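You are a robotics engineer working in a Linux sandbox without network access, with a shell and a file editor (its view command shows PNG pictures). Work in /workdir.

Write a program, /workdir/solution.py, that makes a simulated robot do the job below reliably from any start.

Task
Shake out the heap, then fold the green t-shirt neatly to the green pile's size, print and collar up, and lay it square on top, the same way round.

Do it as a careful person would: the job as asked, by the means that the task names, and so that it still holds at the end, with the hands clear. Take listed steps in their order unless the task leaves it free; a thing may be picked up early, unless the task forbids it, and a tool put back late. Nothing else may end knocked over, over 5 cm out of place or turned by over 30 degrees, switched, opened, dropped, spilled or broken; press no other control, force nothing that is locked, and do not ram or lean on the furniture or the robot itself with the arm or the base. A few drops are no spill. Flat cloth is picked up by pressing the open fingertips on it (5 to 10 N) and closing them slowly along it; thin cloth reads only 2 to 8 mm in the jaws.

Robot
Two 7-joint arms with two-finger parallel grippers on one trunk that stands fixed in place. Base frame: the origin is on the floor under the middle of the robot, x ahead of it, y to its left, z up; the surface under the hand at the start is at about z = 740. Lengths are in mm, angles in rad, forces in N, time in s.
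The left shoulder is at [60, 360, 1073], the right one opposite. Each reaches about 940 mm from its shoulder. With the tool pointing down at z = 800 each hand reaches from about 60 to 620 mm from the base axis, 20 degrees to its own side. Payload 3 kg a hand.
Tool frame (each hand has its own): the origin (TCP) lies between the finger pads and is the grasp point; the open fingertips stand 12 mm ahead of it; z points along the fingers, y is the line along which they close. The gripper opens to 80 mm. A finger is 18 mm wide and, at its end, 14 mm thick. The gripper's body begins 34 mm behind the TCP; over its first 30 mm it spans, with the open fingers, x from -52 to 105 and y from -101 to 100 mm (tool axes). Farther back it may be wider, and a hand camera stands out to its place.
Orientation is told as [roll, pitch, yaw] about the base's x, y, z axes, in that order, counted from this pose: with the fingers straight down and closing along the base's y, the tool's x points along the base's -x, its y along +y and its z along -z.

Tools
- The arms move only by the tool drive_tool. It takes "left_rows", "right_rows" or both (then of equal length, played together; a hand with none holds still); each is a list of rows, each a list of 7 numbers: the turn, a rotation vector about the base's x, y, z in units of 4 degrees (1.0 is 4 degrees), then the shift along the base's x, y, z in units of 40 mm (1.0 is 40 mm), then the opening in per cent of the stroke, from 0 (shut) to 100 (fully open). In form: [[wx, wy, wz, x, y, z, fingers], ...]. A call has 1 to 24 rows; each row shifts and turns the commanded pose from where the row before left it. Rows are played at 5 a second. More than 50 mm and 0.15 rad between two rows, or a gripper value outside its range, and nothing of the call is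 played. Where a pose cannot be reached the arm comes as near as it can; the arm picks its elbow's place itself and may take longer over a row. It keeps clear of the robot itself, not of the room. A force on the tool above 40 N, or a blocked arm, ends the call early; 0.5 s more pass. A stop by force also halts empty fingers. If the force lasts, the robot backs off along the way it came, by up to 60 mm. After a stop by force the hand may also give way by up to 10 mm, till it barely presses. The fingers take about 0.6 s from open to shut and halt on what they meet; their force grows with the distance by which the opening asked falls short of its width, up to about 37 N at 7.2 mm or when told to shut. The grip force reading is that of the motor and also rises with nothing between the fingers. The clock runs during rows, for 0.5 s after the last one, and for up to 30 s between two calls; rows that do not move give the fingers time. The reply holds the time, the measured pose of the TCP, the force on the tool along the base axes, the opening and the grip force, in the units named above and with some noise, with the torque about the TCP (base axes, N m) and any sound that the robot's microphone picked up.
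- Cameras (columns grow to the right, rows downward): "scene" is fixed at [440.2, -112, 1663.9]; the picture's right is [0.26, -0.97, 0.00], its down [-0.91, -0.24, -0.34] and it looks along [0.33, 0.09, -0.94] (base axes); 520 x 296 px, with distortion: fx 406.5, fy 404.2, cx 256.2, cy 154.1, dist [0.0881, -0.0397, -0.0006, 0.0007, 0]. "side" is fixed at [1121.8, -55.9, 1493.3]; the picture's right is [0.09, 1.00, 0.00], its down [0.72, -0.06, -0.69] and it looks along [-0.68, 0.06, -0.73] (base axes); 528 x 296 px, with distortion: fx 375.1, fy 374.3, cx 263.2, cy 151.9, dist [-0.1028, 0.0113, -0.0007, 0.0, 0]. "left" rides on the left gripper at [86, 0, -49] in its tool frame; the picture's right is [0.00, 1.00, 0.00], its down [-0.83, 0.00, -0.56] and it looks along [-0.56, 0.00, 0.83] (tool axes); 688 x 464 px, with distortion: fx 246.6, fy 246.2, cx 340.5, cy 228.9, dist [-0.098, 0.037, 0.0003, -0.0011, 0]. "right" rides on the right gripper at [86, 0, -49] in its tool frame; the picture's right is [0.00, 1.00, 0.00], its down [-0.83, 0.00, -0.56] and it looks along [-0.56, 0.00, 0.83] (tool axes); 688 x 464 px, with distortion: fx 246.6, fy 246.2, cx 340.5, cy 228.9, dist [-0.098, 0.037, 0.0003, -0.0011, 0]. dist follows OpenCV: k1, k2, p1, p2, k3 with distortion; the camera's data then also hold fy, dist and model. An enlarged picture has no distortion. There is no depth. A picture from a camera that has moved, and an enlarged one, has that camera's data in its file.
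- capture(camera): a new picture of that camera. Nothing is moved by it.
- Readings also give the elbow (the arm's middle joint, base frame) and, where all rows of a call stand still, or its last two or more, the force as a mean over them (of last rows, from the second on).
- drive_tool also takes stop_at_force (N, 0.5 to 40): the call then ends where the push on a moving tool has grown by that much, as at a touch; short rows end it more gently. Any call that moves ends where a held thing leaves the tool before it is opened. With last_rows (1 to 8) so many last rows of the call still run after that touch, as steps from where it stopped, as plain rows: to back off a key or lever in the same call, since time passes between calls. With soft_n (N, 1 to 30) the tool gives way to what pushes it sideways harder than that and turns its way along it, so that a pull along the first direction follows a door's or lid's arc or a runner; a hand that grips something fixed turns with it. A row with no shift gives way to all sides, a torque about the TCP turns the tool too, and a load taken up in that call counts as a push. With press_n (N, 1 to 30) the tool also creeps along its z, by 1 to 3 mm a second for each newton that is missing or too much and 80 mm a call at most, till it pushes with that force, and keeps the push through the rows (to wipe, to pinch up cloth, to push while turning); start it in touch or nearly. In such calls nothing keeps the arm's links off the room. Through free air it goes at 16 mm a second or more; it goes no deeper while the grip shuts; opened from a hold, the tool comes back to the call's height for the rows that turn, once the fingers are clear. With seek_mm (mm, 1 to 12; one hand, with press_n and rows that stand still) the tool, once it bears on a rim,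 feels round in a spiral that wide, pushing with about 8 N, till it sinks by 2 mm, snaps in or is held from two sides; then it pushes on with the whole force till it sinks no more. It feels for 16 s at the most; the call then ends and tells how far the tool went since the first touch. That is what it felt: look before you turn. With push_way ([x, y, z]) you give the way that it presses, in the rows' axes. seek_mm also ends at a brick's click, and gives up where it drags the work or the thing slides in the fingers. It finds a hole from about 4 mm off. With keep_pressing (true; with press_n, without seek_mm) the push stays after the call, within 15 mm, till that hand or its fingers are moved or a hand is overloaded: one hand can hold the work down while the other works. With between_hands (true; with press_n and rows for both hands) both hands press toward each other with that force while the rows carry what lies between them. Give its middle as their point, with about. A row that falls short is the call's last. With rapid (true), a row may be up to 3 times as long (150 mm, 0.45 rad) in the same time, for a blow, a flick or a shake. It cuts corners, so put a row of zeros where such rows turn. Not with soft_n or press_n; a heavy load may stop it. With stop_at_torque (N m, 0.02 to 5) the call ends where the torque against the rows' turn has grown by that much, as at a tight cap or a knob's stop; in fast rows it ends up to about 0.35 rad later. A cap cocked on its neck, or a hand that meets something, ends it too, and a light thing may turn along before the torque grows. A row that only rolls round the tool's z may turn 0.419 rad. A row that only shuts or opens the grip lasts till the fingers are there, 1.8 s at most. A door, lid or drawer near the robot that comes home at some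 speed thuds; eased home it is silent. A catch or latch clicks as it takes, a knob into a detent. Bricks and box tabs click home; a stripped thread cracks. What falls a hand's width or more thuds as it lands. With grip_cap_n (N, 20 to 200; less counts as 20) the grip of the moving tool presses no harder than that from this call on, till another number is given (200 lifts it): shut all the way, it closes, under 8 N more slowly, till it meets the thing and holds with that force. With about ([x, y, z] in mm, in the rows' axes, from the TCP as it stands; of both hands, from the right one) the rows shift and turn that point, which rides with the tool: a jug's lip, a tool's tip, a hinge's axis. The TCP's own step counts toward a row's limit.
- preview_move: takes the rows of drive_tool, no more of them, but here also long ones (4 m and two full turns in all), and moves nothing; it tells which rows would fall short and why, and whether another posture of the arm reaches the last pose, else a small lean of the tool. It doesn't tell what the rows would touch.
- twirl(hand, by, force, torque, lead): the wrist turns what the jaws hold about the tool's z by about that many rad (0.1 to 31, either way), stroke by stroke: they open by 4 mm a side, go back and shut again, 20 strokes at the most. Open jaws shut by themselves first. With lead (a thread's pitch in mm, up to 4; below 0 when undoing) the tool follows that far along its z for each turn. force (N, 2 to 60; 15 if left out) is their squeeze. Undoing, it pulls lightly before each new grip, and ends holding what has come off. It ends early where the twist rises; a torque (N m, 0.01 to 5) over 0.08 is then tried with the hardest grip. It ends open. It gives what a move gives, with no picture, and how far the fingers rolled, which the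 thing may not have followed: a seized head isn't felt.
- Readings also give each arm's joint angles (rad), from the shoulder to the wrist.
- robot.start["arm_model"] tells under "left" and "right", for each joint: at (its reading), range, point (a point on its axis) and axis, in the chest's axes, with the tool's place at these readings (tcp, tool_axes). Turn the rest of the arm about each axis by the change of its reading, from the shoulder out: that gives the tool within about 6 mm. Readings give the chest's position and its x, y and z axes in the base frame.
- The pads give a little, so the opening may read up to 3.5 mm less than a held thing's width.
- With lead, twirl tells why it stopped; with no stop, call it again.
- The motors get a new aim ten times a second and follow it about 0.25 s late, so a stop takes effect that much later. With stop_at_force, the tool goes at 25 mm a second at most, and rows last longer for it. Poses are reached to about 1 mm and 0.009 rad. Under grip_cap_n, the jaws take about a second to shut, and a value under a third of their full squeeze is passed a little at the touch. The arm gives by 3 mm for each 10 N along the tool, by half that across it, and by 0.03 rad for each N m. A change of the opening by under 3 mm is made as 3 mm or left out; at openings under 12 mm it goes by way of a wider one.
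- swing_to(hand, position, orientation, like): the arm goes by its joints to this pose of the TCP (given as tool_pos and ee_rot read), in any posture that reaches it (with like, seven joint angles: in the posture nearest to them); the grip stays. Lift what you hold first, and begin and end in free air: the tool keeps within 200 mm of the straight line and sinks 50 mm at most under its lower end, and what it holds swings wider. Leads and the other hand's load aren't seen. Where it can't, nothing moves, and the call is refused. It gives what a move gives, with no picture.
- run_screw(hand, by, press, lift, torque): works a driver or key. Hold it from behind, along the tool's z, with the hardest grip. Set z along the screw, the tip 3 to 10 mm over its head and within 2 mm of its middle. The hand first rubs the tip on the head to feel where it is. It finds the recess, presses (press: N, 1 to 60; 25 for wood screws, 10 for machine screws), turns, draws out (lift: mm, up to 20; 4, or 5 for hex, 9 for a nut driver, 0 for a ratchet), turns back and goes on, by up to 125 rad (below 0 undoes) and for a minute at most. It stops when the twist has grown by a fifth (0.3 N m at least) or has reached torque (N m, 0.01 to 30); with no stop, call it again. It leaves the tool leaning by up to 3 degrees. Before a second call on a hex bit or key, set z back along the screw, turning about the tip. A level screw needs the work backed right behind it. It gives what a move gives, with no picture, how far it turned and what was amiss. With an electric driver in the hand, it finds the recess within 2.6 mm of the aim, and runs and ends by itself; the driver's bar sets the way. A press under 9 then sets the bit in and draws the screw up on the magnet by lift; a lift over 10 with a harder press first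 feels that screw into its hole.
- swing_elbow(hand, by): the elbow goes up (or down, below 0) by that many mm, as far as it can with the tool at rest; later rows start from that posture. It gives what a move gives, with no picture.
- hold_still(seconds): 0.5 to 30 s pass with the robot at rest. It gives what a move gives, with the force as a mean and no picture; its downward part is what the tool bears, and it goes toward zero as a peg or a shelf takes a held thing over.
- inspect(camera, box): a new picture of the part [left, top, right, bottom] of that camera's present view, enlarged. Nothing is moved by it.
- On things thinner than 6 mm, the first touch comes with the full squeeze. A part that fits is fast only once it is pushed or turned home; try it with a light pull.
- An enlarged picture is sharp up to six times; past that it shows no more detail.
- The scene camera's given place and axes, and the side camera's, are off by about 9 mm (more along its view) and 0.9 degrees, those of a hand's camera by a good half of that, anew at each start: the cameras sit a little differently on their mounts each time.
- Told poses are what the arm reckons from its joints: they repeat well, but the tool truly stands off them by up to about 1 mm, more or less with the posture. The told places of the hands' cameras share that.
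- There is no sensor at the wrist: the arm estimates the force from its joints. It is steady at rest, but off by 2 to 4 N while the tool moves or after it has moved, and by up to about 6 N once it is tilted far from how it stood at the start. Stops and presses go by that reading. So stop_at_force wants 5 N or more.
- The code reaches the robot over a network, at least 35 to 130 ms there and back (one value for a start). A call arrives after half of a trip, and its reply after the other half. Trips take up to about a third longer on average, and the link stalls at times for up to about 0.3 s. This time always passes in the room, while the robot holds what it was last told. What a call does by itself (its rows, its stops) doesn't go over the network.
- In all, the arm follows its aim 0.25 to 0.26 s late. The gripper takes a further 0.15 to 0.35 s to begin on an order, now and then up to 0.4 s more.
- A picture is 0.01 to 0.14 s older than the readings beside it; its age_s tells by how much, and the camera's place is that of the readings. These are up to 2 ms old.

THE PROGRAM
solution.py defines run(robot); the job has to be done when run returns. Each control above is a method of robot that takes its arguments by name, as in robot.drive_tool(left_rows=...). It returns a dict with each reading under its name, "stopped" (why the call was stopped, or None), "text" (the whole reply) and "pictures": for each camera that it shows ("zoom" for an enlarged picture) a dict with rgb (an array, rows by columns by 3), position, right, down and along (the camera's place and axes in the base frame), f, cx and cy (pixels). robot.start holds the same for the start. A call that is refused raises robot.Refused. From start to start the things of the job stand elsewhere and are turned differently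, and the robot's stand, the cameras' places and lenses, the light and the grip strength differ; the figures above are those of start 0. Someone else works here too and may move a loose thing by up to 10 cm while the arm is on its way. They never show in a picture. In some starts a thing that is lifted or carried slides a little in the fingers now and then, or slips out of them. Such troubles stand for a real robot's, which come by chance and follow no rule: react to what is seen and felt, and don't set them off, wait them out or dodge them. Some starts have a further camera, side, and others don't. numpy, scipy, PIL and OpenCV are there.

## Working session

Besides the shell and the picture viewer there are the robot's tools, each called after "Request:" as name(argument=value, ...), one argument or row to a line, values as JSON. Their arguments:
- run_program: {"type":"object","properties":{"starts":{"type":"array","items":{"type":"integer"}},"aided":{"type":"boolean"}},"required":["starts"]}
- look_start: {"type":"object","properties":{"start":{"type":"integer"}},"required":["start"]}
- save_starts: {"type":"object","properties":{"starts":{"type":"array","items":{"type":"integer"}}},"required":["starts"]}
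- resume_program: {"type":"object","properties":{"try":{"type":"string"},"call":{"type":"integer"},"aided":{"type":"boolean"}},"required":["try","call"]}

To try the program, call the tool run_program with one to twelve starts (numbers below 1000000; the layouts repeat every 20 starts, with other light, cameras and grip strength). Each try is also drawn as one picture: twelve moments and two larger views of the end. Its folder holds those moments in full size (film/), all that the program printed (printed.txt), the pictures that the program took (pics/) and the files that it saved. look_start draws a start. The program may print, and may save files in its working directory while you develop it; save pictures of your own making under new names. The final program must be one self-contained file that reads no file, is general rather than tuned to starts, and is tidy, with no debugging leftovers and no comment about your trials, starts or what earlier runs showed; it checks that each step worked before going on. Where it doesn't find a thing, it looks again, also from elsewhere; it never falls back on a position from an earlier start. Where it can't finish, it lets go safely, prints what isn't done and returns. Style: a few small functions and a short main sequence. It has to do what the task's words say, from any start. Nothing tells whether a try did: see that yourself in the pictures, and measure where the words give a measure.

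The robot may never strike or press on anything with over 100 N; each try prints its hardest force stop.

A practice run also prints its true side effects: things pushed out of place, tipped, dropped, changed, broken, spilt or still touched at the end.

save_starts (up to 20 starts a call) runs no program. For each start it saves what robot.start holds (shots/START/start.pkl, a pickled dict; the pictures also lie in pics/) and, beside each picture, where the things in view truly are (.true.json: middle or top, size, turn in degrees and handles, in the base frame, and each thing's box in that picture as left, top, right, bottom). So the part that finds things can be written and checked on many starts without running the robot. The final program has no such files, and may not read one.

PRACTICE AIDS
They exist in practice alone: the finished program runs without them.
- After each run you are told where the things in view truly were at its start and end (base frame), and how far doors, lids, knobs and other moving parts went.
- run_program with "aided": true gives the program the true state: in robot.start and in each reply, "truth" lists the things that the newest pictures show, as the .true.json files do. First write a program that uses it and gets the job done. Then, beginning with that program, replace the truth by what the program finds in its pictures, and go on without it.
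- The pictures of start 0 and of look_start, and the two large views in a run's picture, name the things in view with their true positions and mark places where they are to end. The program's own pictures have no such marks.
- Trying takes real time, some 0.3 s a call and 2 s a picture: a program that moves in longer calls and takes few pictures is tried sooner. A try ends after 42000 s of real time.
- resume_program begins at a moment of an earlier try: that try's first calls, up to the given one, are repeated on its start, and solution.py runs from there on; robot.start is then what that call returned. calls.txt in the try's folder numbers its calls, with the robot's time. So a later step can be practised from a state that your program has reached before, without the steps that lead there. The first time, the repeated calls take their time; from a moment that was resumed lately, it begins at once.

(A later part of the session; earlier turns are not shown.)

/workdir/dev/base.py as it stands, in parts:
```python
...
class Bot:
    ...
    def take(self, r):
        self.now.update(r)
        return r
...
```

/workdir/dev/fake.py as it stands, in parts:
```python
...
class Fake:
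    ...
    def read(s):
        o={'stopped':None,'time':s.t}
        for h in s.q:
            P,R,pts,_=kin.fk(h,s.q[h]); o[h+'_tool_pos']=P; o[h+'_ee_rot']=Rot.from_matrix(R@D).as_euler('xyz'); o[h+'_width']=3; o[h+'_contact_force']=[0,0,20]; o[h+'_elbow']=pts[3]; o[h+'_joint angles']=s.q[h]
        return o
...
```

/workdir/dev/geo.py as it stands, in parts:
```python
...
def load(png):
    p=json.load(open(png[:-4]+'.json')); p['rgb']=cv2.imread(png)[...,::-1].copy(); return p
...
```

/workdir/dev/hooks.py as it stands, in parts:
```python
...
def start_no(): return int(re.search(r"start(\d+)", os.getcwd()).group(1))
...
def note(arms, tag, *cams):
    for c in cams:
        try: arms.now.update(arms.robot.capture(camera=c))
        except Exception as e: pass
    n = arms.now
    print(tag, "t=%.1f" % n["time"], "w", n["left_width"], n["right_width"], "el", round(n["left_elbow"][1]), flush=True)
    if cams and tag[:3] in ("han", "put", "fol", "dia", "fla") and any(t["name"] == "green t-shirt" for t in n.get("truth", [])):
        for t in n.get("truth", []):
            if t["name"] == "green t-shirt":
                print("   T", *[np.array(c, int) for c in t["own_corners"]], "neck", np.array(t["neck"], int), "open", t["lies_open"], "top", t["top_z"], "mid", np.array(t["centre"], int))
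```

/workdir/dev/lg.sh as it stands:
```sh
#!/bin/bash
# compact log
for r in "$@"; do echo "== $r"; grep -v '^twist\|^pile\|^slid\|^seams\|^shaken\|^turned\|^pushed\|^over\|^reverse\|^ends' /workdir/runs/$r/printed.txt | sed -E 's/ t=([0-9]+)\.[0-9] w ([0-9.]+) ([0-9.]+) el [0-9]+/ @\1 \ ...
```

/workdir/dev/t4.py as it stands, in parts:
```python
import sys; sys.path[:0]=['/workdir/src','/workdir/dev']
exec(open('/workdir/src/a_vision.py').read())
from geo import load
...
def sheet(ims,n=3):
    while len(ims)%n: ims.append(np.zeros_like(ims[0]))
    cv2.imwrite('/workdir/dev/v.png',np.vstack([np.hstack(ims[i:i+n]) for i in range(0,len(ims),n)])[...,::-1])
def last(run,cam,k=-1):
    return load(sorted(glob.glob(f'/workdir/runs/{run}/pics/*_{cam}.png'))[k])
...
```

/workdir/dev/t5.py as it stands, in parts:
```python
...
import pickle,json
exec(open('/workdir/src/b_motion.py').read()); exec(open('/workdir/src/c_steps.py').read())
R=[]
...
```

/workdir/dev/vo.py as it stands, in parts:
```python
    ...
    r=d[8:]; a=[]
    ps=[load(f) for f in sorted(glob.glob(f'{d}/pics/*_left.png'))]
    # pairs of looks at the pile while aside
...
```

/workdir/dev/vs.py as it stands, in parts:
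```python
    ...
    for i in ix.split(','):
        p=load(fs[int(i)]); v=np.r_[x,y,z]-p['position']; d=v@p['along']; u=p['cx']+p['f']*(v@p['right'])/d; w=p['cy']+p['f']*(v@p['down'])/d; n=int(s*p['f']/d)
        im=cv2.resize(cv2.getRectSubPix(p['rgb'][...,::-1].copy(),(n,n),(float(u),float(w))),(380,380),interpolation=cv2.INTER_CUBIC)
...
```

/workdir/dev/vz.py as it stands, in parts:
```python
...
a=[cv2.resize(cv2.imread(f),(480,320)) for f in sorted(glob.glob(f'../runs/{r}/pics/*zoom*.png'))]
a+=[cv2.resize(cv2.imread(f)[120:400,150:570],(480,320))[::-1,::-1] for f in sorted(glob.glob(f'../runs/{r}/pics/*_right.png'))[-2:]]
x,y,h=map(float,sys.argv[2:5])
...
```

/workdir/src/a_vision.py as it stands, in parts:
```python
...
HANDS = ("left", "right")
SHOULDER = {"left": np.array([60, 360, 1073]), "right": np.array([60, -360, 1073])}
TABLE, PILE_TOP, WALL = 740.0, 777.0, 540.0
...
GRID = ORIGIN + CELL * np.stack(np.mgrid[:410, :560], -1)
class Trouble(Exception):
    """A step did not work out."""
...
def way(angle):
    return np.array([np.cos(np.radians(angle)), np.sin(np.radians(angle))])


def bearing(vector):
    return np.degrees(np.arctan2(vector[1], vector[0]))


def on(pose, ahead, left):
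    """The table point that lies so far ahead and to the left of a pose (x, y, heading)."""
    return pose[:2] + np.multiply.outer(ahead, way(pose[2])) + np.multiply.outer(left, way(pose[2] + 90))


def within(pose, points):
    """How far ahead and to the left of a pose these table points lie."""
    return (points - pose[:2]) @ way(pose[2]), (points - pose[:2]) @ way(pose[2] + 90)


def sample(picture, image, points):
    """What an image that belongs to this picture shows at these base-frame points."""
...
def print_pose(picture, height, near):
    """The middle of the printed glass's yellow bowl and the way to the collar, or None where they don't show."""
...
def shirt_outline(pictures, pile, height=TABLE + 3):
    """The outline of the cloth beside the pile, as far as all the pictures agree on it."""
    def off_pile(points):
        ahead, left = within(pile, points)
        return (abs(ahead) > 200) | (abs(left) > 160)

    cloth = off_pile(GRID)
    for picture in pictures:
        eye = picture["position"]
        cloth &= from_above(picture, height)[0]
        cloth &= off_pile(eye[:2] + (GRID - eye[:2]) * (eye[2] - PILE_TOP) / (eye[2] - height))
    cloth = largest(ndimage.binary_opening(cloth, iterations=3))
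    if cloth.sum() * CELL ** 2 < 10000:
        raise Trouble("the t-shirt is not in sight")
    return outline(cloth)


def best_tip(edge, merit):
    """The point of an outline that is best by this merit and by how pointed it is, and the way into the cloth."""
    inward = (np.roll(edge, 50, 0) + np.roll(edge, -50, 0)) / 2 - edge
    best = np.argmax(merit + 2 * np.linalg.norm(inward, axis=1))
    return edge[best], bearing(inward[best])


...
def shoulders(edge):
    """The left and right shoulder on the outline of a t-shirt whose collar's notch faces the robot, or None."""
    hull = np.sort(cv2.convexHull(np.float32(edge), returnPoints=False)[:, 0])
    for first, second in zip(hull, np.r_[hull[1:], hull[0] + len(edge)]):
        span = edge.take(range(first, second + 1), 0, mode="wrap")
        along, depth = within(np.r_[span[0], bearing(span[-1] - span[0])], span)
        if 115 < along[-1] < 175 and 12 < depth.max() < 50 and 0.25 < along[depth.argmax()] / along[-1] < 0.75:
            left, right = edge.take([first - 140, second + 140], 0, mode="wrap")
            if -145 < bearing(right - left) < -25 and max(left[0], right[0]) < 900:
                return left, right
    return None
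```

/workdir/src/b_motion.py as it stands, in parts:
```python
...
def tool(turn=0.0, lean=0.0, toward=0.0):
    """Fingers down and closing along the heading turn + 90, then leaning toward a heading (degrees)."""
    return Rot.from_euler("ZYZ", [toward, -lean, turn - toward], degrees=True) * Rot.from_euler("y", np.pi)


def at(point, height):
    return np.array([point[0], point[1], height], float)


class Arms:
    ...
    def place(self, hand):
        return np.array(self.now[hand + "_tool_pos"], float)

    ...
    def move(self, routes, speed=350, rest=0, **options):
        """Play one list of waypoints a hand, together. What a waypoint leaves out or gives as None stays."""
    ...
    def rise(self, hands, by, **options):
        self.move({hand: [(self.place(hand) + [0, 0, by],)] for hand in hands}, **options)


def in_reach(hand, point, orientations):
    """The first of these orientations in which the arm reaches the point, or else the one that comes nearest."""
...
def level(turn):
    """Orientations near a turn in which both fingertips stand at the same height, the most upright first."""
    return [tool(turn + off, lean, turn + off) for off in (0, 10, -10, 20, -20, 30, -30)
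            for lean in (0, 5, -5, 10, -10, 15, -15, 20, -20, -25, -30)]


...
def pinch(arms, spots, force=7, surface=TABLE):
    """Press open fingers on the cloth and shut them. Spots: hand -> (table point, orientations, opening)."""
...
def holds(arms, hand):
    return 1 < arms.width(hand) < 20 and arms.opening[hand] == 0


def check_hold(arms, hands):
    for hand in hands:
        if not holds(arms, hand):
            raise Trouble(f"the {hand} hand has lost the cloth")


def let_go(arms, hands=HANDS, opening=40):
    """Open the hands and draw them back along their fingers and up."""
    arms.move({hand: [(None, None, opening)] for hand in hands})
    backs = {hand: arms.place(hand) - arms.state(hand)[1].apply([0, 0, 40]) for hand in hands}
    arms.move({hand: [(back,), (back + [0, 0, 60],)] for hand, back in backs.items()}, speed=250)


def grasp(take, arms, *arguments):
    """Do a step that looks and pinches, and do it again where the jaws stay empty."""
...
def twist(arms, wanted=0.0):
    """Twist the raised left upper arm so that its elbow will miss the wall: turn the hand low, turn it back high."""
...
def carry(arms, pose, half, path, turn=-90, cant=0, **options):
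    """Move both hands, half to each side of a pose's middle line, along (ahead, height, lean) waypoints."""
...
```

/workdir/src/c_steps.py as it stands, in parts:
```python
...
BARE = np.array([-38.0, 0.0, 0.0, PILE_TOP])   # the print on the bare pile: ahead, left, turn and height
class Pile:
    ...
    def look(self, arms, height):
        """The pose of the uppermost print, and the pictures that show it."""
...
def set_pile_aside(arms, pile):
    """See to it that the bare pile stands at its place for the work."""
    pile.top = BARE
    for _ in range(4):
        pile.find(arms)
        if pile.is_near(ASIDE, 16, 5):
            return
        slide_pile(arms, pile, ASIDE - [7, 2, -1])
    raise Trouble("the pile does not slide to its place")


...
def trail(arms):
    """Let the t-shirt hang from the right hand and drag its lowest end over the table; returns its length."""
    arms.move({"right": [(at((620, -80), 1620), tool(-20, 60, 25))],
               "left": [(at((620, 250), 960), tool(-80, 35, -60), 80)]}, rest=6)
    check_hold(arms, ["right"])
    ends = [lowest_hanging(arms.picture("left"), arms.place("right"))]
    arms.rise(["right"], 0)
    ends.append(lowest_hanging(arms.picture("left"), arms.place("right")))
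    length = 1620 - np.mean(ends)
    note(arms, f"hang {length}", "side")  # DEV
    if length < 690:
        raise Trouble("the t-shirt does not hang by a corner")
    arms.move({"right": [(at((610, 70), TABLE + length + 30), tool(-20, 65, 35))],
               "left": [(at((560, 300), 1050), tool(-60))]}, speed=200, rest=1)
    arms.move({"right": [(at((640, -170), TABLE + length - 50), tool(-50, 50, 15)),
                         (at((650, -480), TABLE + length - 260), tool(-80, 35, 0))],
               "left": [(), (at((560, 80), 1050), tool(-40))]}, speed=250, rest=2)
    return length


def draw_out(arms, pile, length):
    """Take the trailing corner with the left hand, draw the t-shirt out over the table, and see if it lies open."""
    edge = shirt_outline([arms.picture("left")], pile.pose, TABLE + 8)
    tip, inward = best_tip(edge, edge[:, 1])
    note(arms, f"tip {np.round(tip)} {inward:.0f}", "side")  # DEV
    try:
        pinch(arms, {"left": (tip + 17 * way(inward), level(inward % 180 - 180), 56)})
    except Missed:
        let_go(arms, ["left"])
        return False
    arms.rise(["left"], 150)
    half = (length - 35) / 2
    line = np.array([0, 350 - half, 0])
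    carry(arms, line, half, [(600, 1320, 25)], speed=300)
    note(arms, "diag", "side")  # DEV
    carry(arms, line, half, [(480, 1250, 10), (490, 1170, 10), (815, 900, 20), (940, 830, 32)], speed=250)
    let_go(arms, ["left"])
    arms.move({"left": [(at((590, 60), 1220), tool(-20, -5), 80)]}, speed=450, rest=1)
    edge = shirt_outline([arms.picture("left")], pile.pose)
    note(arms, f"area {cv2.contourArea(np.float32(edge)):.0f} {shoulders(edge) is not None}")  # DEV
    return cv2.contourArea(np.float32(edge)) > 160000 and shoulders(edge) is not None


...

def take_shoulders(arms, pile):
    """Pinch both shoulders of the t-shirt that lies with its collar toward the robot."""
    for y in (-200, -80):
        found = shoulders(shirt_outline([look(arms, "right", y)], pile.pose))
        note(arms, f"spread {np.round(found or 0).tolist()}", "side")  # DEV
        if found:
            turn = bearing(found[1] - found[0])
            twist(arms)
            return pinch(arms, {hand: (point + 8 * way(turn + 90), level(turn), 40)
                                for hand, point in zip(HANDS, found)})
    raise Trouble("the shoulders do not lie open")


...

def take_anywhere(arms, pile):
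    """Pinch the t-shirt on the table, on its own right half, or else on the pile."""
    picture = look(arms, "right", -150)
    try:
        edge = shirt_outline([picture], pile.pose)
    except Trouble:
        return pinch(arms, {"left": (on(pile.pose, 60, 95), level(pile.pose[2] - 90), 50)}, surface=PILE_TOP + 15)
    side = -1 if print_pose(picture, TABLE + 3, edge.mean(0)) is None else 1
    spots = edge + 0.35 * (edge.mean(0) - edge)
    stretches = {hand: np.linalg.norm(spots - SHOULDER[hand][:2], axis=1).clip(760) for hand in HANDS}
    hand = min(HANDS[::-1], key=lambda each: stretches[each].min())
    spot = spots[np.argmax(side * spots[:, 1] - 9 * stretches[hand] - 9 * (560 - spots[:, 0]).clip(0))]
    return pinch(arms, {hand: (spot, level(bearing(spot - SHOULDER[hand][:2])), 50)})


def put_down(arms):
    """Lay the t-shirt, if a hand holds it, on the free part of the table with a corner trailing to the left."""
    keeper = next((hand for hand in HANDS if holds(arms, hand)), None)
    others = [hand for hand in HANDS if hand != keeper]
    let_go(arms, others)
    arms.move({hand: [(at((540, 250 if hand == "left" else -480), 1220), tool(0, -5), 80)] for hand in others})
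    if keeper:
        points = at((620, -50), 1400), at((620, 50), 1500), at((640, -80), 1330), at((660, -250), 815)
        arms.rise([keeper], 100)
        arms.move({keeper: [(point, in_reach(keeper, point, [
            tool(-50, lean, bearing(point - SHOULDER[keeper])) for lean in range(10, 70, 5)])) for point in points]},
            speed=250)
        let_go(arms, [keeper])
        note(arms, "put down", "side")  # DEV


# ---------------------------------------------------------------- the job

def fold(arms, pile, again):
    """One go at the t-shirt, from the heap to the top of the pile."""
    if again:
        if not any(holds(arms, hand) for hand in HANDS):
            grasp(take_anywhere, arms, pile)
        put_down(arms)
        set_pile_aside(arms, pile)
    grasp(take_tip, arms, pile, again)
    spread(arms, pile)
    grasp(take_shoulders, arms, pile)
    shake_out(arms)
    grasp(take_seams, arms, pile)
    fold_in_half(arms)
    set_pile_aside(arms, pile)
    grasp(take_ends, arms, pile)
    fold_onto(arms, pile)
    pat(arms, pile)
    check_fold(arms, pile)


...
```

```bash
cd /workdir/dev; cat > va.py <<'E'
from t4 import *
import sys
ims=[]
for a in sys.argv[1:]:
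    r,ix=a.split(':'); d='/workdir/runs/'+r
    ps=[p for p in map(load,sorted(glob.glob(d+'/pics/*_left.png'))) if abs(p['position'][1]-88)<15 and abs(p['position'][2]-1262)<25 and p['position'][0]<540]
    for i in ix.split(','):
        if int(i)>=len(ps): continue
        p=ps[int(i)]; im=np.uint8(np.clip(1.3*sample(p,p['rgb'],np.dstack([GRID,np.full(GRID.shape[:2],743)])),0,255))[::-1,::-1][40:380,40:520].copy()
        cv2.putText(im,r+':'+i,(5,334),0,0.5,(255,0,0),1); ims.append(im)
sheet(ims,4)
E
python3 va.py 044_start8:0,1,3,5 044_start9:1,2,5,7 044_start10:1,2,5,9 044_start12:1,2,5,6; cd ..; dev/lg.sh 044_start10 044_start12 | grep '^hang\|^area\|^fold\|^put\|^==\|MISS' | cut -c1-130 | awk '!/^area/||1' | head -60
```

```text
== 044_start10
hang 770.0 @61 79.6,3.1 T [698 -19 865] [643 -140 1083] [609 -76 1601] [665 -152 964] neck [578 -39 1295]
area 228178 True @93 80.0,3.1
fold: the right hand has lost the cloth
put down @215 40.2,80.0 T [698 -261 760] [711 -138 742] [644 -152 741] [696 -158 796] neck [630 -299 741]
fold: stopped in row 1 (right hand): the held thing left the tool; the commanded pose is now the measured one
put down @256 80.0,40.2 T [667 -219 742] [735 -120 742] [650 -125 787] [594 -271 741] neck [638 -145 742]
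hang 727.0 @286 80.0,3.9 T [588 -72 888] [642 -134 966] [661 -162 1384] [667 -72 1175] neck [653 -78 1554]
area 174781 False @314 80.0,3.9
hang 752.0 @326 80.0,3.9 T [592 -37 876] [667 -93 959] [678 -79 1375] [668 -74 1167] neck [655 -67 1552]
area 204394 False @355 80.0,3.9
hang 758.0 @369 80.0,3.5 T [594 -27 870] [662 -88 958] [627 -105 1370] [689 -66 1168] neck [657 -71 1552]
area 208495 False @397 80.0,3.5
hang 764.0 @407 80.0,3.5 T [588 -12 868] [667 -99 955] [676 -93 1373] [684 -90 1166] neck [656 -68 1550]
area 205989 False @435 80.0,3.5
fold: the t-shirt does not
put down @458 80.0,39.8 T [625 111 753] [639 37 741] [639 -243 746] [628 -157 741] neck [690 -214 804]
hang 708.0 @486 80.0,2.3 T [636 -27 1499] [598 23 1305] [546 -31 963] [651 -130 1065] neck [675 -92 910]
area 201510 False @515 80.0,2.3
hang 715.0 @529 80.0,2.3 T [670 -51 1484] [677 -27 1301] [586 -19 958] [680 -117 1067] neck [560 -151 914]
area 173872 False @561 80.0,2.3
hang 721.0 @571 80.0,2.3 T [667 -57 1481] [664 -56 1300] [580 6 960] [671 -123 1065] neck [616 -95 937]
area 163165 False @599 80.0,2.3
hang 725.0 @613 80.0,2.3 T [667 -60 1481] [657 -50 1299] [551 -67 954] [653 -140 1064] neck [642 -45 934]
area 159460 False @641 79.6,2.3
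fold: the t-shirt does not
put down @667 79.6,40.2 T [656 -220 818] [705 -154 764] [588 91 746] [672 -138 741] neck [695 86 759]
== 044_start12
hang 786.0 @56 79.9,2.7 T [595 -25 849] [708 -72 1073] [612 -73 1610] [718 -57 948] neck [610 -145 1281]
area 234213 True @85 79.9,2.7
fold: the left hand has lost the cloth
put down @144 79.9,40.1 T [646 85 744] [632 -108 741] [568 -254 773] [705 -204 741] neck [706 -291 742]
 MISS right [6. 4. 23.] [664. 86. 760.]
hang 753.0 @175 79.9,2.0 T [604 -108 1541] [655 -174 1160] [606 7 883] [641 -90 1158] neck [602 -87 988]
area 225531 False @203 79.9,2.0
hang 739.0 @213 79.9,2.0 T [603 -90 1550] [669 -106 1139] [718 -31 883] [666 -128 1163] neck [609 -104 987]
area 220350 False @239 79.6,2.0
hang 730.0 @249 79.6,2.0 T [597 -90 1551] [665 -64 1137] [737 -52 890] [651 -104 1158] neck [640 -82 987]
area 215489 False @277 79.9,2.0
hang 730.0 @287 79.9,2.0 T [598 -91 1550] [669 -65 1136] [730 -58 888] [649 -109 1159] neck [642 -80 986]
area 215793 False @319 79.9,2.0
fold: the t-shirt does not
put down @340 79.9,40.1 T [662 -279 742] [677 -91 742] [669 56 741] [660 -139 744] neck [591 27 742]
fold: stopped in row 2 (right hand): the force on the tool passed its limit at 47 N (the readings are from after the stop); the co
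put down @381 79.9,40.1 T [629 -222 797] [659 -206 741] [701 -93 741] [585 -108 783] neck [638 -149 746]
hang 694.0 @409 79.9,2.7 T [594 -156 930] [693 -131 1104] [694 -109 1547] [567 -18 1102] neck [639 -38 1390]
area 125982 False @437 79.9,2.4
hang 713.0 @447 79.9,2.4 T [579 -112 921] [684 -92 1095] [702 -59 1548] [561 -85 1093] neck [655 -45 1388]
area 129498 False @475 79.9,2.4
hang 725.0 @486 79.9,2.4 T [616 -51 920] [696 -105 1092] [651 -37 1530] [616 -140 1111] neck [636 -97 1389]
area 134267 False @515 79.9,2.4
hang 725.0 @526 79.9,2.4 T [617 -14 926] [709 -73 1094] [670 -61 1529] [626 -127 1110] neck [639 -93 1388]
area 135944 False @555 79.9,2.4
fold: the t-shirt does not
put down @574 79.9,40.5 T [652 77 742] [706 -156 742] [680 -248 804] [613 -148 750] neck [622 -233 794]
```

View /workdir/dev/v.png

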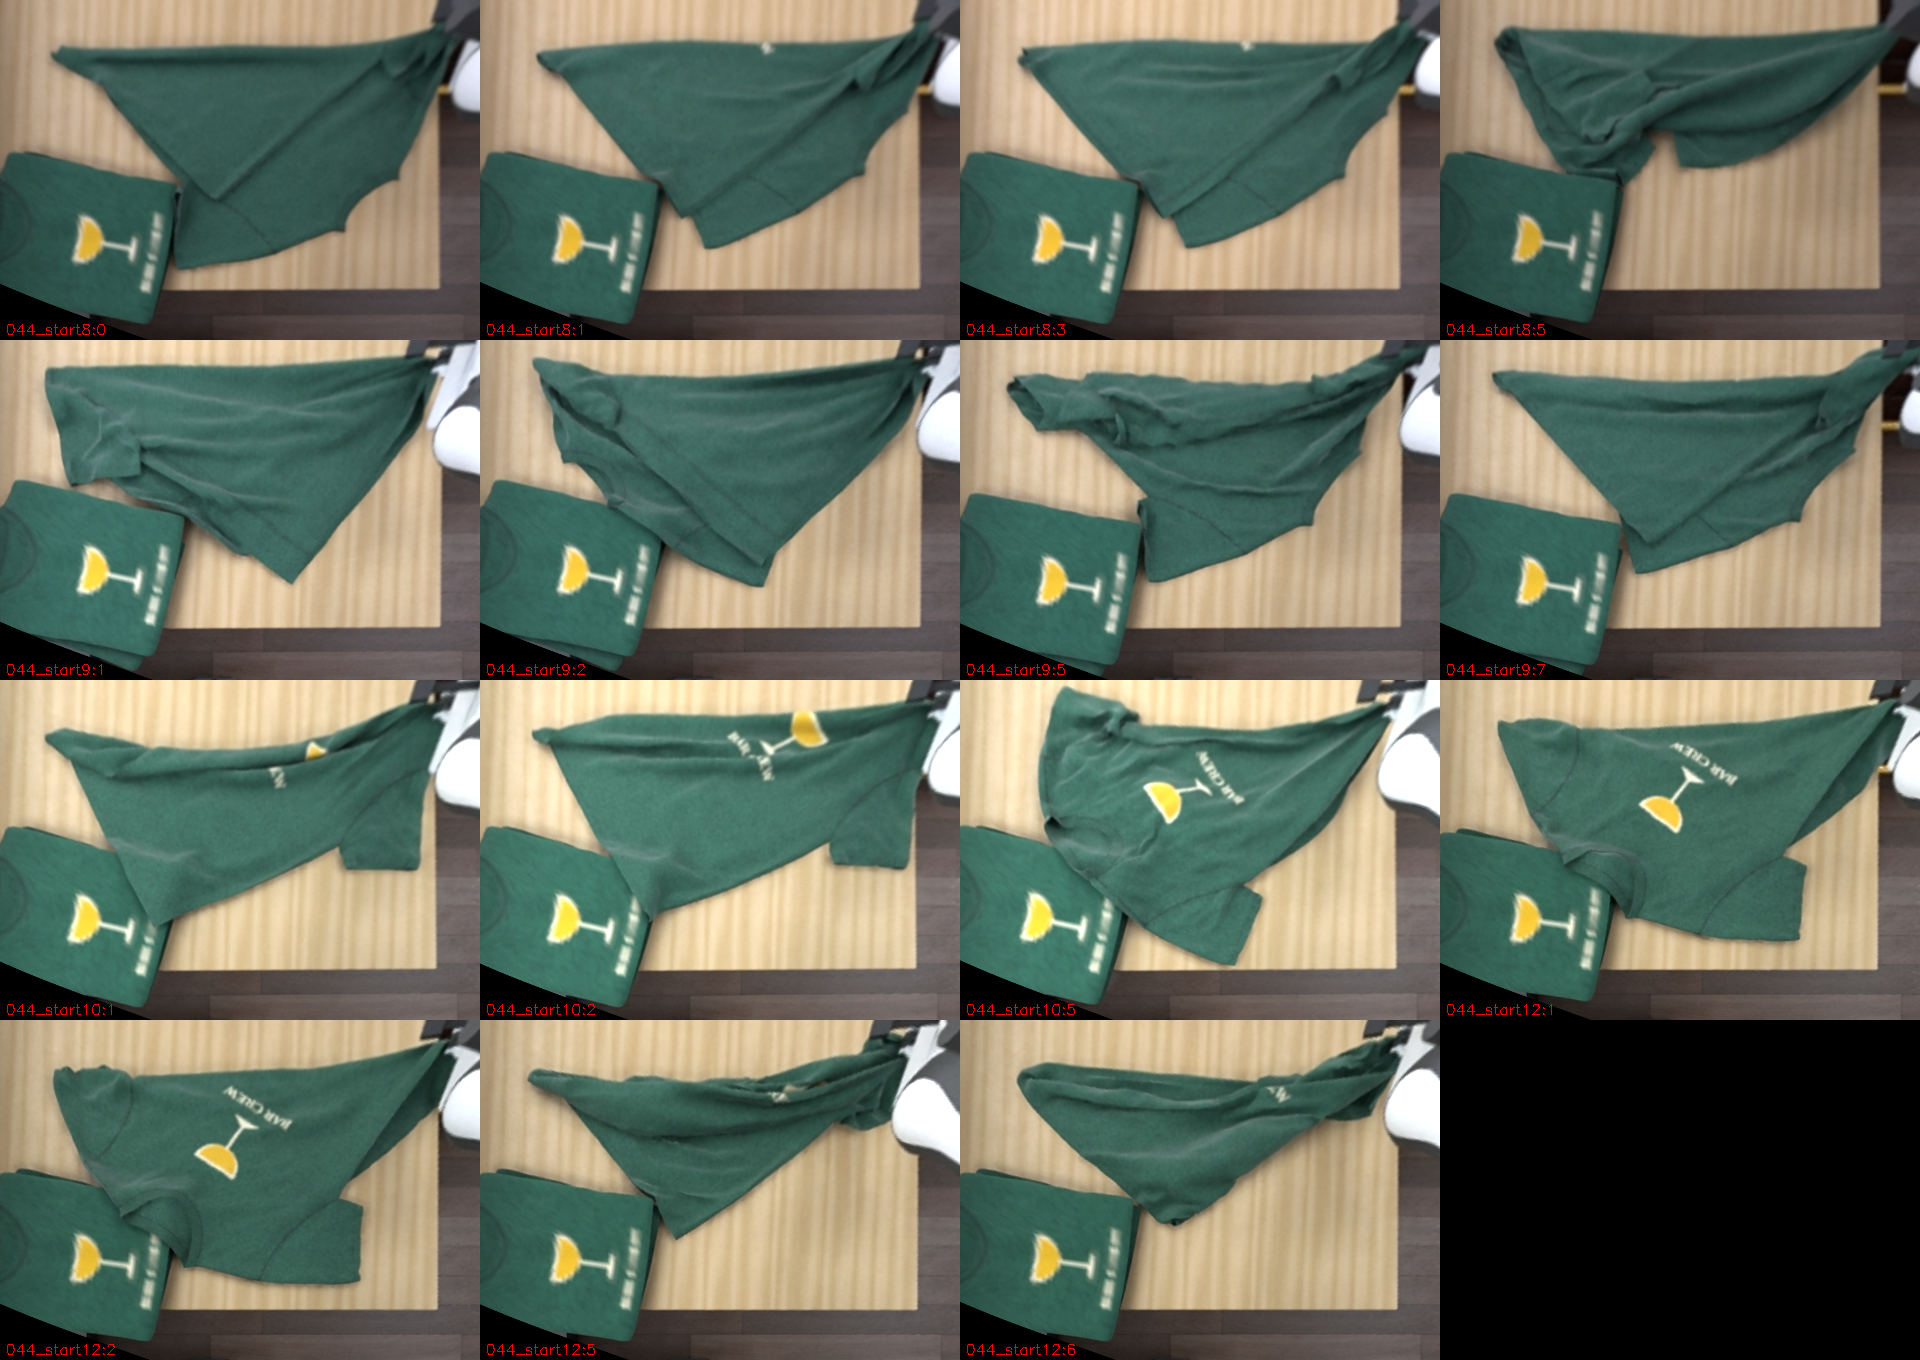

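```bash
cd /workdir/dev; cat > t21.py <<'E'
from t4 import *
for d in sorted(glob.glob('/workdir/runs/04[34]*')):
    ps=[p for p in map(load,sorted(glob.glob(d+'/pics/*_left.png'))) if abs(p['position'][1]-88)<15 and abs(p['position'][2]-1262)<25 and p['position'][0]<540]
    for k,p in enumerate(ps):
        edge=shirt_outline([p],np.array([590,319,80.])); out=[]
        hull = np.sort(cv2.convexHull(np.float32(edge), returnPoints=False)[:, 0])
        for first, second in zip(hull, np.r_[hull[1:], hull[0] + len(edge)]):
            span = edge.take(range(first, second + 1), 0, mode="wrap")
            along, depth = within(np.r_[span[0], bearing(span[-1] - span[0])], span)
            if 95<along[-1]<200 and depth.max()>4:
                l,r=edge.take([first - 140, second + 140], 0, mode="wrap")
                if -160<bearing(r-l)<-10: out.append(f"[c{along[-1]:.0f} d{depth.max():.0f} m{along[depth.argmax()]/along[-1]:.2f} L{np.int32(l)} R{np.int32(r)} b{bearing(r-l):.0f} w{np.linalg.norm(r-l):.0f}]")
        if out: print(d[14:],k,round(cv2.contourArea(np.float32(edge))/1000),*out)
print(cv2.contourArea(np.float32(edge),True))
E
python3 t21.py
```

```text
043_start0 0 205 [c147 d6 m0.82 L[531  71] R[ 703 -295] b-65 w405] [c143 d19 m0.45 L[561 -78] R[ 836 -367] b-46 w399]
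043_start3 0 221 [c152 d7 m0.79 L[530  67] R[ 702 -305] b-65 w411] [c150 d18 m0.42 L[560 -86] R[ 837 -382] b-47 w405]
043_start6 0 189 [c98 d11 m0.47 L[709  94] R[ 617 -122] b-113 w235] [c144 d6 m0.81 L[575  98] R[ 717 -277] b-69 w401] [c146 d18 m0.42 L[591 -46] R[ 844 -359] b-51 w402]
043_start7 0 226 [c136 d5 m0.82 L[536  44] R[ 714 -308] b-63 w396] [c148 d18 m0.45 L[565 -92] R[ 850 -380] b-45 w405] [c110 d5 m0.51 L[ 707 -293] R[1042 -433] b-23 w364]
044_start10 0 228 [c148 d4 m0.78 L[514  49] R[ 700 -312] b-63 w407] [c147 d19 m0.43 L[547 -99] R[ 837 -379] b-44 w404]
044_start10 2 204 [c199 d86 m0.63 L[881 310] R[655 -26] b-124 w406]
044_start10 3 208 [c193 d83 m0.64 L[879 308] R[658 -25] b-124 w401]
044_start10 4 205 [c192 d83 m0.61 L[877 305] R[656 -24] b-124 w397]
044_start10 5 201 [c196 d6 m0.28 L[ 715 -170] R[ 993 -273] b-20 w296]
044_start10 6 173 [c129 d5 m0.80 L[665   0] R[ 857 -300] b-58 w356] [c164 d6 m0.42 L[995 356] R[721  94] b-136 w380] [c174 d59 m0.67 L[859 313] R[661  -5] b-122 w376] [c100 d55 m0.34 L[728 102] R[ 710 -160] b-94 w264]
044_start10 7 163 [c159 d12 m0.86 L[676  41] R[ 827 -275] b-65 w350] [c164 d16 m0.25 L[1031  369] R[730 110] b-139 w397] [c117 d35 m0.76 L[852 279] R[680   6] b-122 w322]
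044_start10 8 159 [c161 d10 m0.77 L[681  71] R[ 832 -274] b-66 w378] [c100 d28 m0.73 L[827 281] R[664 -13] b-119 w337] [c104 d36 m0.40 L[745 176] R[ 734 -139] b-92 w317]
044_start12 0 234 [c150 d5 m0.85 L[514  57] R[ 696 -308] b-64 w408] [c152 d19 m0.36 L[547 -93] R[ 834 -385] b-45 w409]
044_start12 1 226 [c154 d4 m0.15 L[726  96] R[ 548 -189] b-122 w337]
044_start12 2 221 [c134 d5 m0.16 L[709  94] R[ 542 -166] b-123 w310]
044_start12 3 216 [c122 d5 m0.31 L[706  94] R[ 538 -150] b-125 w297]
044_start12 4 216 [c156 d5 m0.15 L[708  94] R[ 538 -184] b-121 w327]
044_start12 8 136 [c97 d9 m0.67 L[ 864 -224] R[1025 -330] b-33 w193] [c160 d18 m0.85 L[895 315] R[719 -27] b-117 w386]
044_start8 0 211 [c146 d6 m0.81 L[538  73] R[ 706 -294] b-65 w405] [c149 d18 m0.49 L[565 -73] R[ 841 -369] b-47 w404]
044_start8 1 194 [c118 d4 m0.78 L[598 -53] R[ 834 -356] b-52 w384] [c145 d14 m0.32 L[ 651 -168] R[ 969 -432] b-40 w413]
044_start8 2 192 [c144 d13 m0.31 L[ 656 -151] R[ 961 -426] b-42 w411]
044_start8 4 195 [c149 d14 m0.32 L[ 647 -167] R[ 964 -438] b-41 w417]
044_start8 5 158 [c158 d84 m0.27 L[750 226] R[ 780 -201] b-86 w429]
044_start8 6 175 [c151 d5 m0.78 L[ 718 -227] R[ 994 -362] b-26 w308] [c185 d8 m0.38 L[979 262] R[738 156] b-156 w264]
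044_start8 7 181 [c197 d6 m0.78 L[ 693 -195] R[1000 -359] b-28 w348] [c175 d5 m0.55 L[993 285] R[735 138] b-150 w296]
044_start8 8 179 [c142 d4 m0.72 L[ 719 -217] R[1016 -406] b-32 w353]
044_start9 0 230 [c148 d6 m0.83 L[525  65] R[ 705 -299] b-64 w407] [c150 d20 m0.45 L[558 -84] R[ 841 -376] b-46 w407]
044_start9 2 203 [c115 d12 m0.26 L[960 346] R[717  95] b-134 w350] [c162 d57 m0.71 L[846 315] R[592 -31] b-126 w430]
044_start9 3 196 [c111 d7 m0.28 L[958 340] R[714  95] b-135 w347] [c158 d59 m0.69 L[849 310] R[592 -31] b-127 w428]
044_start9 4 185 [c147 d11 m0.62 L[982 373] R[720  94] b-133 w383] [c153 d49 m0.77 L[859 306] R[604 -31] b-127 w423]
044_start9 5 176 [c136 d6 m0.82 L[598  37] R[ 816 -292] b-57 w395] [c164 d13 m0.37 L[645 -98] R[ 963 -370] b-41 w418]
044_start9 6 187 [c142 d7 m0.64 L[607  24] R[ 823 -313] b-58 w401]
044_start9 7 183 [c132 d7 m0.60 L[616  22] R[ 818 -315] b-59 w394] [c170 d15 m0.41 L[ 658 -110] R[ 966 -404] b-44 w426]
044_start9 8 182 [c139 d5 m0.63 L[602  23] R[ 818 -313] b-57 w400] [c167 d14 m0.40 L[ 652 -114] R[ 966 -397] b-42 w423]
182388.80901349685
```

```bash
cd /workdir; cp -r src src_044; python3 - <<'E'
a=open('src/a_vision.py').read()
a=a.replace("if 115 < along[-1] < 175 and 12 < depth.max() < 50 and 0.25","if 115 < along[-1] < 180 and 10 < depth.max() < 45 and 0.25")
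a=a.replace("if -145 < bearing(right - left) < -25 and max(left[0], right[0]) < 900:","if -80 < bearing(right - left) < -25 and left[0] > 500 and right[0] < 910:")
a=a.replace("CELL ** 2 < 10000:","CELL ** 2 < 20000:")
open('src/a_vision.py','w').write(a)
c=open('src/c_steps.py').read()
def sub(old,new):
    global c
    assert old in c, old
    c=c.replace(old,new)
def between(a,b,new):
    global c
    i=c.index(a); j=c.index(b,i)
    c=c[:i]+new+c[j:]
sub('''    if length < 690:
        raise Trouble("the t-shirt does not hang by a corner")
''','')
between('def draw_out','def take_shoulders','''def draw_out(arms, pile, length, far):
    """Take the trailing corner with the left hand, draw the t-shirt out over the table, and see if it lies open."""
    edge = shirt_outline([arms.picture("left")], pile.pose, TABLE + 8)
    tip, inward = best_tip(edge, edge[:, 1])
    note(arms, f"tip {np.round(tip)} {inward:.0f}")  # DEV
    try:
        pinch(arms, {"left": (tip + 17 * way(inward), level(inward % 180 - 180), 56)})
    except Missed:
        return False
    arms.rise(["left"], 150)
    half = (length - 35) / 2
    line = np.array([0, 350 - half, 0])
    carry(arms, line, half, [(600, 1320, 25)], speed=300)
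    note(arms, "diag", "side")  # DEV
    carry(arms, line, half, [(480, 1250, 10), (490, 1170, 10), (far - 125, 900, 20), (far, 830, 32)], speed=250)
    let_go(arms, ["left"])
    arms.move({"left": [(at((590, 60), 1220), tool(-20, -5), 80)]}, speed=450, rest=1)
    edge = shirt_outline([arms.picture("left")], pile.pose)
    note(arms, f"area {cv2.contourArea(np.float32(edge)):.0f} {shoulders(edge) is not None}")  # DEV
    return cv2.contourArea(np.float32(edge)) > 160000 and shoulders(edge) is not None


def gather(arms):
    """Lift the t-shirt with the right hand alone, and make the left one ready."""
    let_go(arms, ["left"])
    arms.move({"left": [(), (at((590, 250), 1220), tool(0, -5), 80)],
               "right": [(at(arms.place("right"), 1150),), (at((700, -330), 1150), tool(0, 15))]})
    twist(arms)


def change_grip(arms, pile):
    """Lay the trailing t-shirt down and take it by its trailing end."""
    arms.move({"right": [(at((720, -350), arms.place("right")[2] - 130), tool(-50, 25)),
                         (at((860, -300), 810), tool(-20, 15))]}, speed=250)
    let_go(arms, ["right"])
    note(arms, "put", "side")  # DEV
    set_pile_aside(arms, pile)
    grasp(take_tip, arms, pile, True)


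def spread(arms, pile):
    """Spread the t-shirt that the right hand holds, doubled along its diagonal, with its shoulders open."""
    tries = [940, 860, 940]
    for _ in range(12):
        length = trail(arms)
        if length < 690 or not tries:
            change_grip(arms, pile)
            tries = [860, 940]
        elif draw_out(arms, pile, length, tries.pop(0)):
            return let_go(arms, ["right"])
        else:
            gather(arms)
    raise Trouble("the t-shirt does not open out")


''')
between('def take_anywhere','# ---------------------------------------------------------------- the job','''def take_anywhere(arms, pile):
    """Pinch the t-shirt with the right hand, low on its own right half: on the table, or else on the pile."""
    picture = look(arms, "right", -150)
    try:
        edge = shirt_outline([picture], pile.pose)
    except Trouble:
        spot, surface = on(pile.pose, -145, 50), PILE_TOP + 15
    else:
        side = -1 if print_pose(picture, TABLE + 3, edge.mean(0)) is None else 1
        x, y = (edge + (np.roll(edge, -15, 0) - np.roll(edge, 15, 0)) @ [[0, 1.2], [-1.2, 0]]).T
        beyond = (np.hypot(x - 60, y + 360) - 780).clip(0) + (550 - x).clip(0) + (abs(y + 185) - 185).clip(0)
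        best = np.argmax(side * y - x - 9 * beyond)
        spot, surface = np.array([x[best], y[best]]), TABLE
    note(arms, f"anywhere {np.round(spot)}")  # DEV
    pinch(arms, {"right": (spot, level(bearing(spot - SHOULDER["right"][:2])), 44)}, surface=surface)


def put_down(arms):
    """Lay the t-shirt, if a hand holds it, on the free part of the table, and take both hands away."""
    def away(hands):
        let_go(arms, hands)
        arms.move({hand: [(at((540, 250 if hand == "left" else -480), 1220), tool(0, -5), 80)] for hand in hands})

    keeper = next((hand for hand in HANDS if holds(arms, hand)), None)
    away([hand for hand in HANDS if hand != keeper])
    if keeper:
        points = at(arms.place(keeper), 1250), at((640, -80), 1400), at((670, -220), 815)
        arms.move({keeper: [(point, in_reach(keeper, point, [
            tool(0, lean, bearing(point - SHOULDER[keeper])) for lean in range(10, 70, 5)])) for point in points]},
            speed=250)
        away([keeper])
        note(arms, "put down", "side")  # DEV


def take_up(arms, pile):
    """Get the t-shirt into the right hand from wherever a failed go has left it."""
    if not holds(arms, "right"):
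        put_down(arms)
        grasp(take_anywhere, arms, pile)
    pile.top = BARE
    gather(arms)


''')
sub('''    if again:
        if not any(holds(arms, hand) for hand in HANDS):
            grasp(take_anywhere, arms, pile)
        put_down(arms)
        set_pile_aside(arms, pile)
    grasp(take_tip, arms, pile, again)
''','''    if again:
        take_up(arms, pile)
    else:
        grasp(take_tip, arms, pile, False)
''')
sub('''    pile.top = BARE
    for _ in range(4):
        pile.find''','''    for _ in range(4):
        pile.find''')
open('src/c_steps.py','w').write(c)
E
cat > dev/f2.py <<'E'
GOES = 3
_note, _check, fired = note, check_fold, []
def note(arms, tag, *cams):
    _note(arms, tag, *cams)
    fault = {29: ("shaken", ["right"]), 30: ("shaken", ["left"]), 32: ("shaken", HANDS)}.get(start_no())
    if fault and tag == fault[0] and not fired:
        fired.append(1); print("FAULT")
        arms.move({h: [(None, None, 30)] for h in fault[1]}); check_hold(arms, HANDS)
def check_fold(arms, pile):
    _check(arms, pile)
    if start_no() == 28 and not fired:
        fired.append(1); raise Trouble("FAULT")
E
sed -i 's/tag\[:3\] in ("han", "put", "fol", "dia", "fla")/tag[:3] in ("han", "fol", "fla")/' dev/hooks.py
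cat >> dev/hooks.py <<'E'
_run = run
def run(robot):
    _run(robot)
    print("." * 1800)
E
sed -i 's/print("\." \* 1800)/print(" " * 2200)/' dev/hooks.py
bash dev/mk.sh src/a_vision.py src/b_motion.py src/c_steps.py dev/hooks.py dev/f2.py; python3 -c "import solution"; cd dev; python3 - <<'E'
from t4 import *
p=last('043_start0','right',-4); e=shirt_outline([p],np.array([590,319,80.]))
s=e+(np.roll(e,-15,0)-np.roll(e,15,0))@[[0,1.2],[-1.2,0]]
print(cv2.contourArea(np.float32(e)),cv2.contourArea(np.float32(s)))
for r in ('043_start0','043_start7'):
    fs=sorted(glob.glob(f'../runs/{r}/pics/*_right.png')); ps=[load(f) for f in fs[1:3]]
    l=[load(f) for f in sorted(glob.glob(f'../runs/{r}/pics/*_left.png')) if f>fs[2].replace('right','left')][0]
    print(cv2.contourArea(np.float32(shirt_outline(ps+[l],np.array([590,319,80.]),752))))
E
```

```text
202498.1418072912 142904.83807559096
30277.77957363613
28014.773522892734
```

```bash
cd /workdir; sed -i 's/CELL \*\* 2 < 20000:/CELL ** 2 < 16000:/' src/a_vision.py; bash dev/mk.sh src/a_vision.py src/b_motion.py src/c_steps.py dev/hooks.py dev/f2.py; python3 -c "import solution"
```

```text
(no output)
```

Request:
run_program(
  starts=[28,29,30,32],
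  aided=true,
)

```text
start 28: the program ran to its end; ended at 318 s after 185 calls; force stops 0; side effects: none; picture: runs/045_start28/film.png
truly, at the start (base frame, mm): green t-shirt middle [698.0, -233.0, 784.0], its own corners (two of the hem, then the upper outer ends) [[792.0, -225.0, 743.0], [688.0, -251.0, 742.0], [779.0, -108.0, 752.0], [767.0, -292.0, 741.0]], the middle of its top edge [589.0, -201.0, 744.0], 12% lying open; folded green t-shirt middle [740.0, 298.0, 769.0], turned -91.0 degrees; folded green t-shirt middle [746.0, 289.0, 749.0], turned -93.0 degrees
truly, at the end (base frame, mm): green t-shirt middle [657.0, -198.0, 775.0], its own corners (two of the hem, then the upper outer ends) [[620.0, -138.0, 742.0], [670.0, -148.0, 741.0], [656.0, -188.0, 741.0], [576.0, -133.0, 741.0]], the middle of its top edge [661.0, -159.0, 759.0], 14% lying open
.]
twist -0.15 t=270.1 w 79.4 80.1 el 356
twist 0.85 t=273.4 w 79.4 80.1 el 357
turned t=287.4 w 0.0 0.0 el 345
pile [680. 286.  27.] off [-62. -12.  27.]
twist -0.03 t=302.2 w 80.1 79.6 el 349
pushed t=308.5 w 80.1 79.6 el 343
pile [747. 297.   9.] off [ 5. -1. 10.]
end t=317.8 w 80.1 79.6 el 351

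start 29: the program ran to its end; ended at 1068 s after 632 calls; force stops 1, the hardest at 40 N; side effects: none; picture: runs/045_start29/film.png
truly, at the start (base frame, mm): green t-shirt middle [682.0, -188.0, 784.0], its own corners (two of the hem, then the upper outer ends) [[588.0, -195.0, 743.0], [692.0, -169.0, 742.0], [601.0, -313.0, 752.0], [613.0, -128.0, 741.0]], the middle of its top edge [791.0, -219.0, 744.0], 12% lying open; folded green t-shirt middle [735.0, 323.0, 769.0], turned -97.0 degrees; folded green t-shirt middle [738.0, 312.0, 749.0], turned -100.0 degrees
truly, at the end (base frame, mm): green t-shirt middle [720.0, 334.0, 792.0], its own corners (two of the hem, then the upper outer ends) [[855.0, 365.0, 780.0], [862.0, 319.0, 780.0], [775.0, 391.0, 780.0], [775.0, 296.0, 799.0]], the middle of its top edge [902.0, 341.0, 781.0], 27% lying open
. 321.  80.] off [-148.   -2.   87.]
twist 0.24 t=1023.5 w 80.1 80.1 el 356
turned t=1037.2 w 0.0 0.0 el 361
pile [664. 315.  28.] off [-73.  -8.  35.]
twist -0.11 t=1051.2 w 80.1 80.1 el 353
pushed t=1058.8 w 80.1 80.1 el 374
pile [739. 326.   5.] off [ 2.  3. 12.]
end t=1068.1 w 80.1 80.1 el 351

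start 30: the program ran to its end; ended at 894 s after 523 calls; force stops 0; side effects: staff pile was pushed out of place; picture: runs/045_start30/film.png
truly, at the start (base frame, mm): green t-shirt middle [698.0, -233.0, 784.0], its own corners (two of the hem, then the upper outer ends) [[792.0, -225.0, 743.0], [688.0, -251.0, 742.0], [779.0, -108.0, 752.0], [767.0, -292.0, 741.0]], the middle of its top edge [589.0, -201.0, 744.0], 12% lying open; folded green t-shirt middle [742.0, 262.0, 769.0], turned -80.0 degrees; folded green t-shirt middle [747.0, 264.0, 749.0], turned -83.0 degrees
truly, at the end (base frame, mm): green t-shirt middle [708.0, 286.0, 791.0], its own corners (two of the hem, then the upper outer ends) [[815.0, 355.0, 781.0], [860.0, 315.0, 781.0], [723.0, 364.0, 780.0], [779.0, 267.0, 793.0]], the middle of its top edge [871.0, 373.0, 781.0], 28% lying open
e [701. 293.  38.] off [-43.  29.  28.]
twist 0.43 t=853.9 w 79.9 79.9 el 341
turned t=864.2 w 0.0 0.0 el 285
pile [697. 279.  32.] off [-48.  16.  22.]
twist 0.88 t=878.3 w 79.9 79.9 el 341
pushed t=884.1 w 79.9 79.9 el 293
pile [728. 284.  28.] off [-17.  21.  17.]
end t=893.4 w 79.9 79.9 el 347

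start 32: the program ran to its end; ended at 540 s after 334 calls; force stops 0; side effects: none; picture: runs/045_start32/film.png
truly, at the start (base frame, mm): green t-shirt middle [698.0, -233.0, 784.0], its own corners (two of the hem, then the upper outer ends) [[792.0, -225.0, 743.0], [688.0, -251.0, 742.0], [779.0, -108.0, 752.0], [767.0, -292.0, 741.0]], the middle of its top edge [589.0, -201.0, 744.0], 12% lying open; folded green t-shirt middle [738.0, 303.0, 769.0], turned -73.0 degrees; folded green t-shirt middle [742.0, 297.0, 749.0], turned -76.0 degrees
truly, at the end (base frame, mm): green t-shirt middle [714.0, 307.0, 790.0], its own corners (two of the hem, then the upper outer ends) [[819.0, 369.0, 781.0], [861.0, 343.0, 781.0], [731.0, 380.0, 780.0], [797.0, 284.0, 791.0]], the middle of its top edge [880.0, 398.0, 781.0], 28% lying open
 [594. 319.  79.] off [-148.   14.   62.]
twist 0.21 t=498.9 w 79.8 80.1 el 356
turned t=512.0 w 0.0 0.0 el 339
pile [681. 293.  32.] off [-60. -12.  15.]
twist -0.02 t=524.8 w 80.1 80.1 el 347
pushed t=530.5 w 80.1 80.1 el 306
pile [735. 312.  29.] off [-7.  6. 12.]
end t=539.8 w 80.1 80.1 el 352
```

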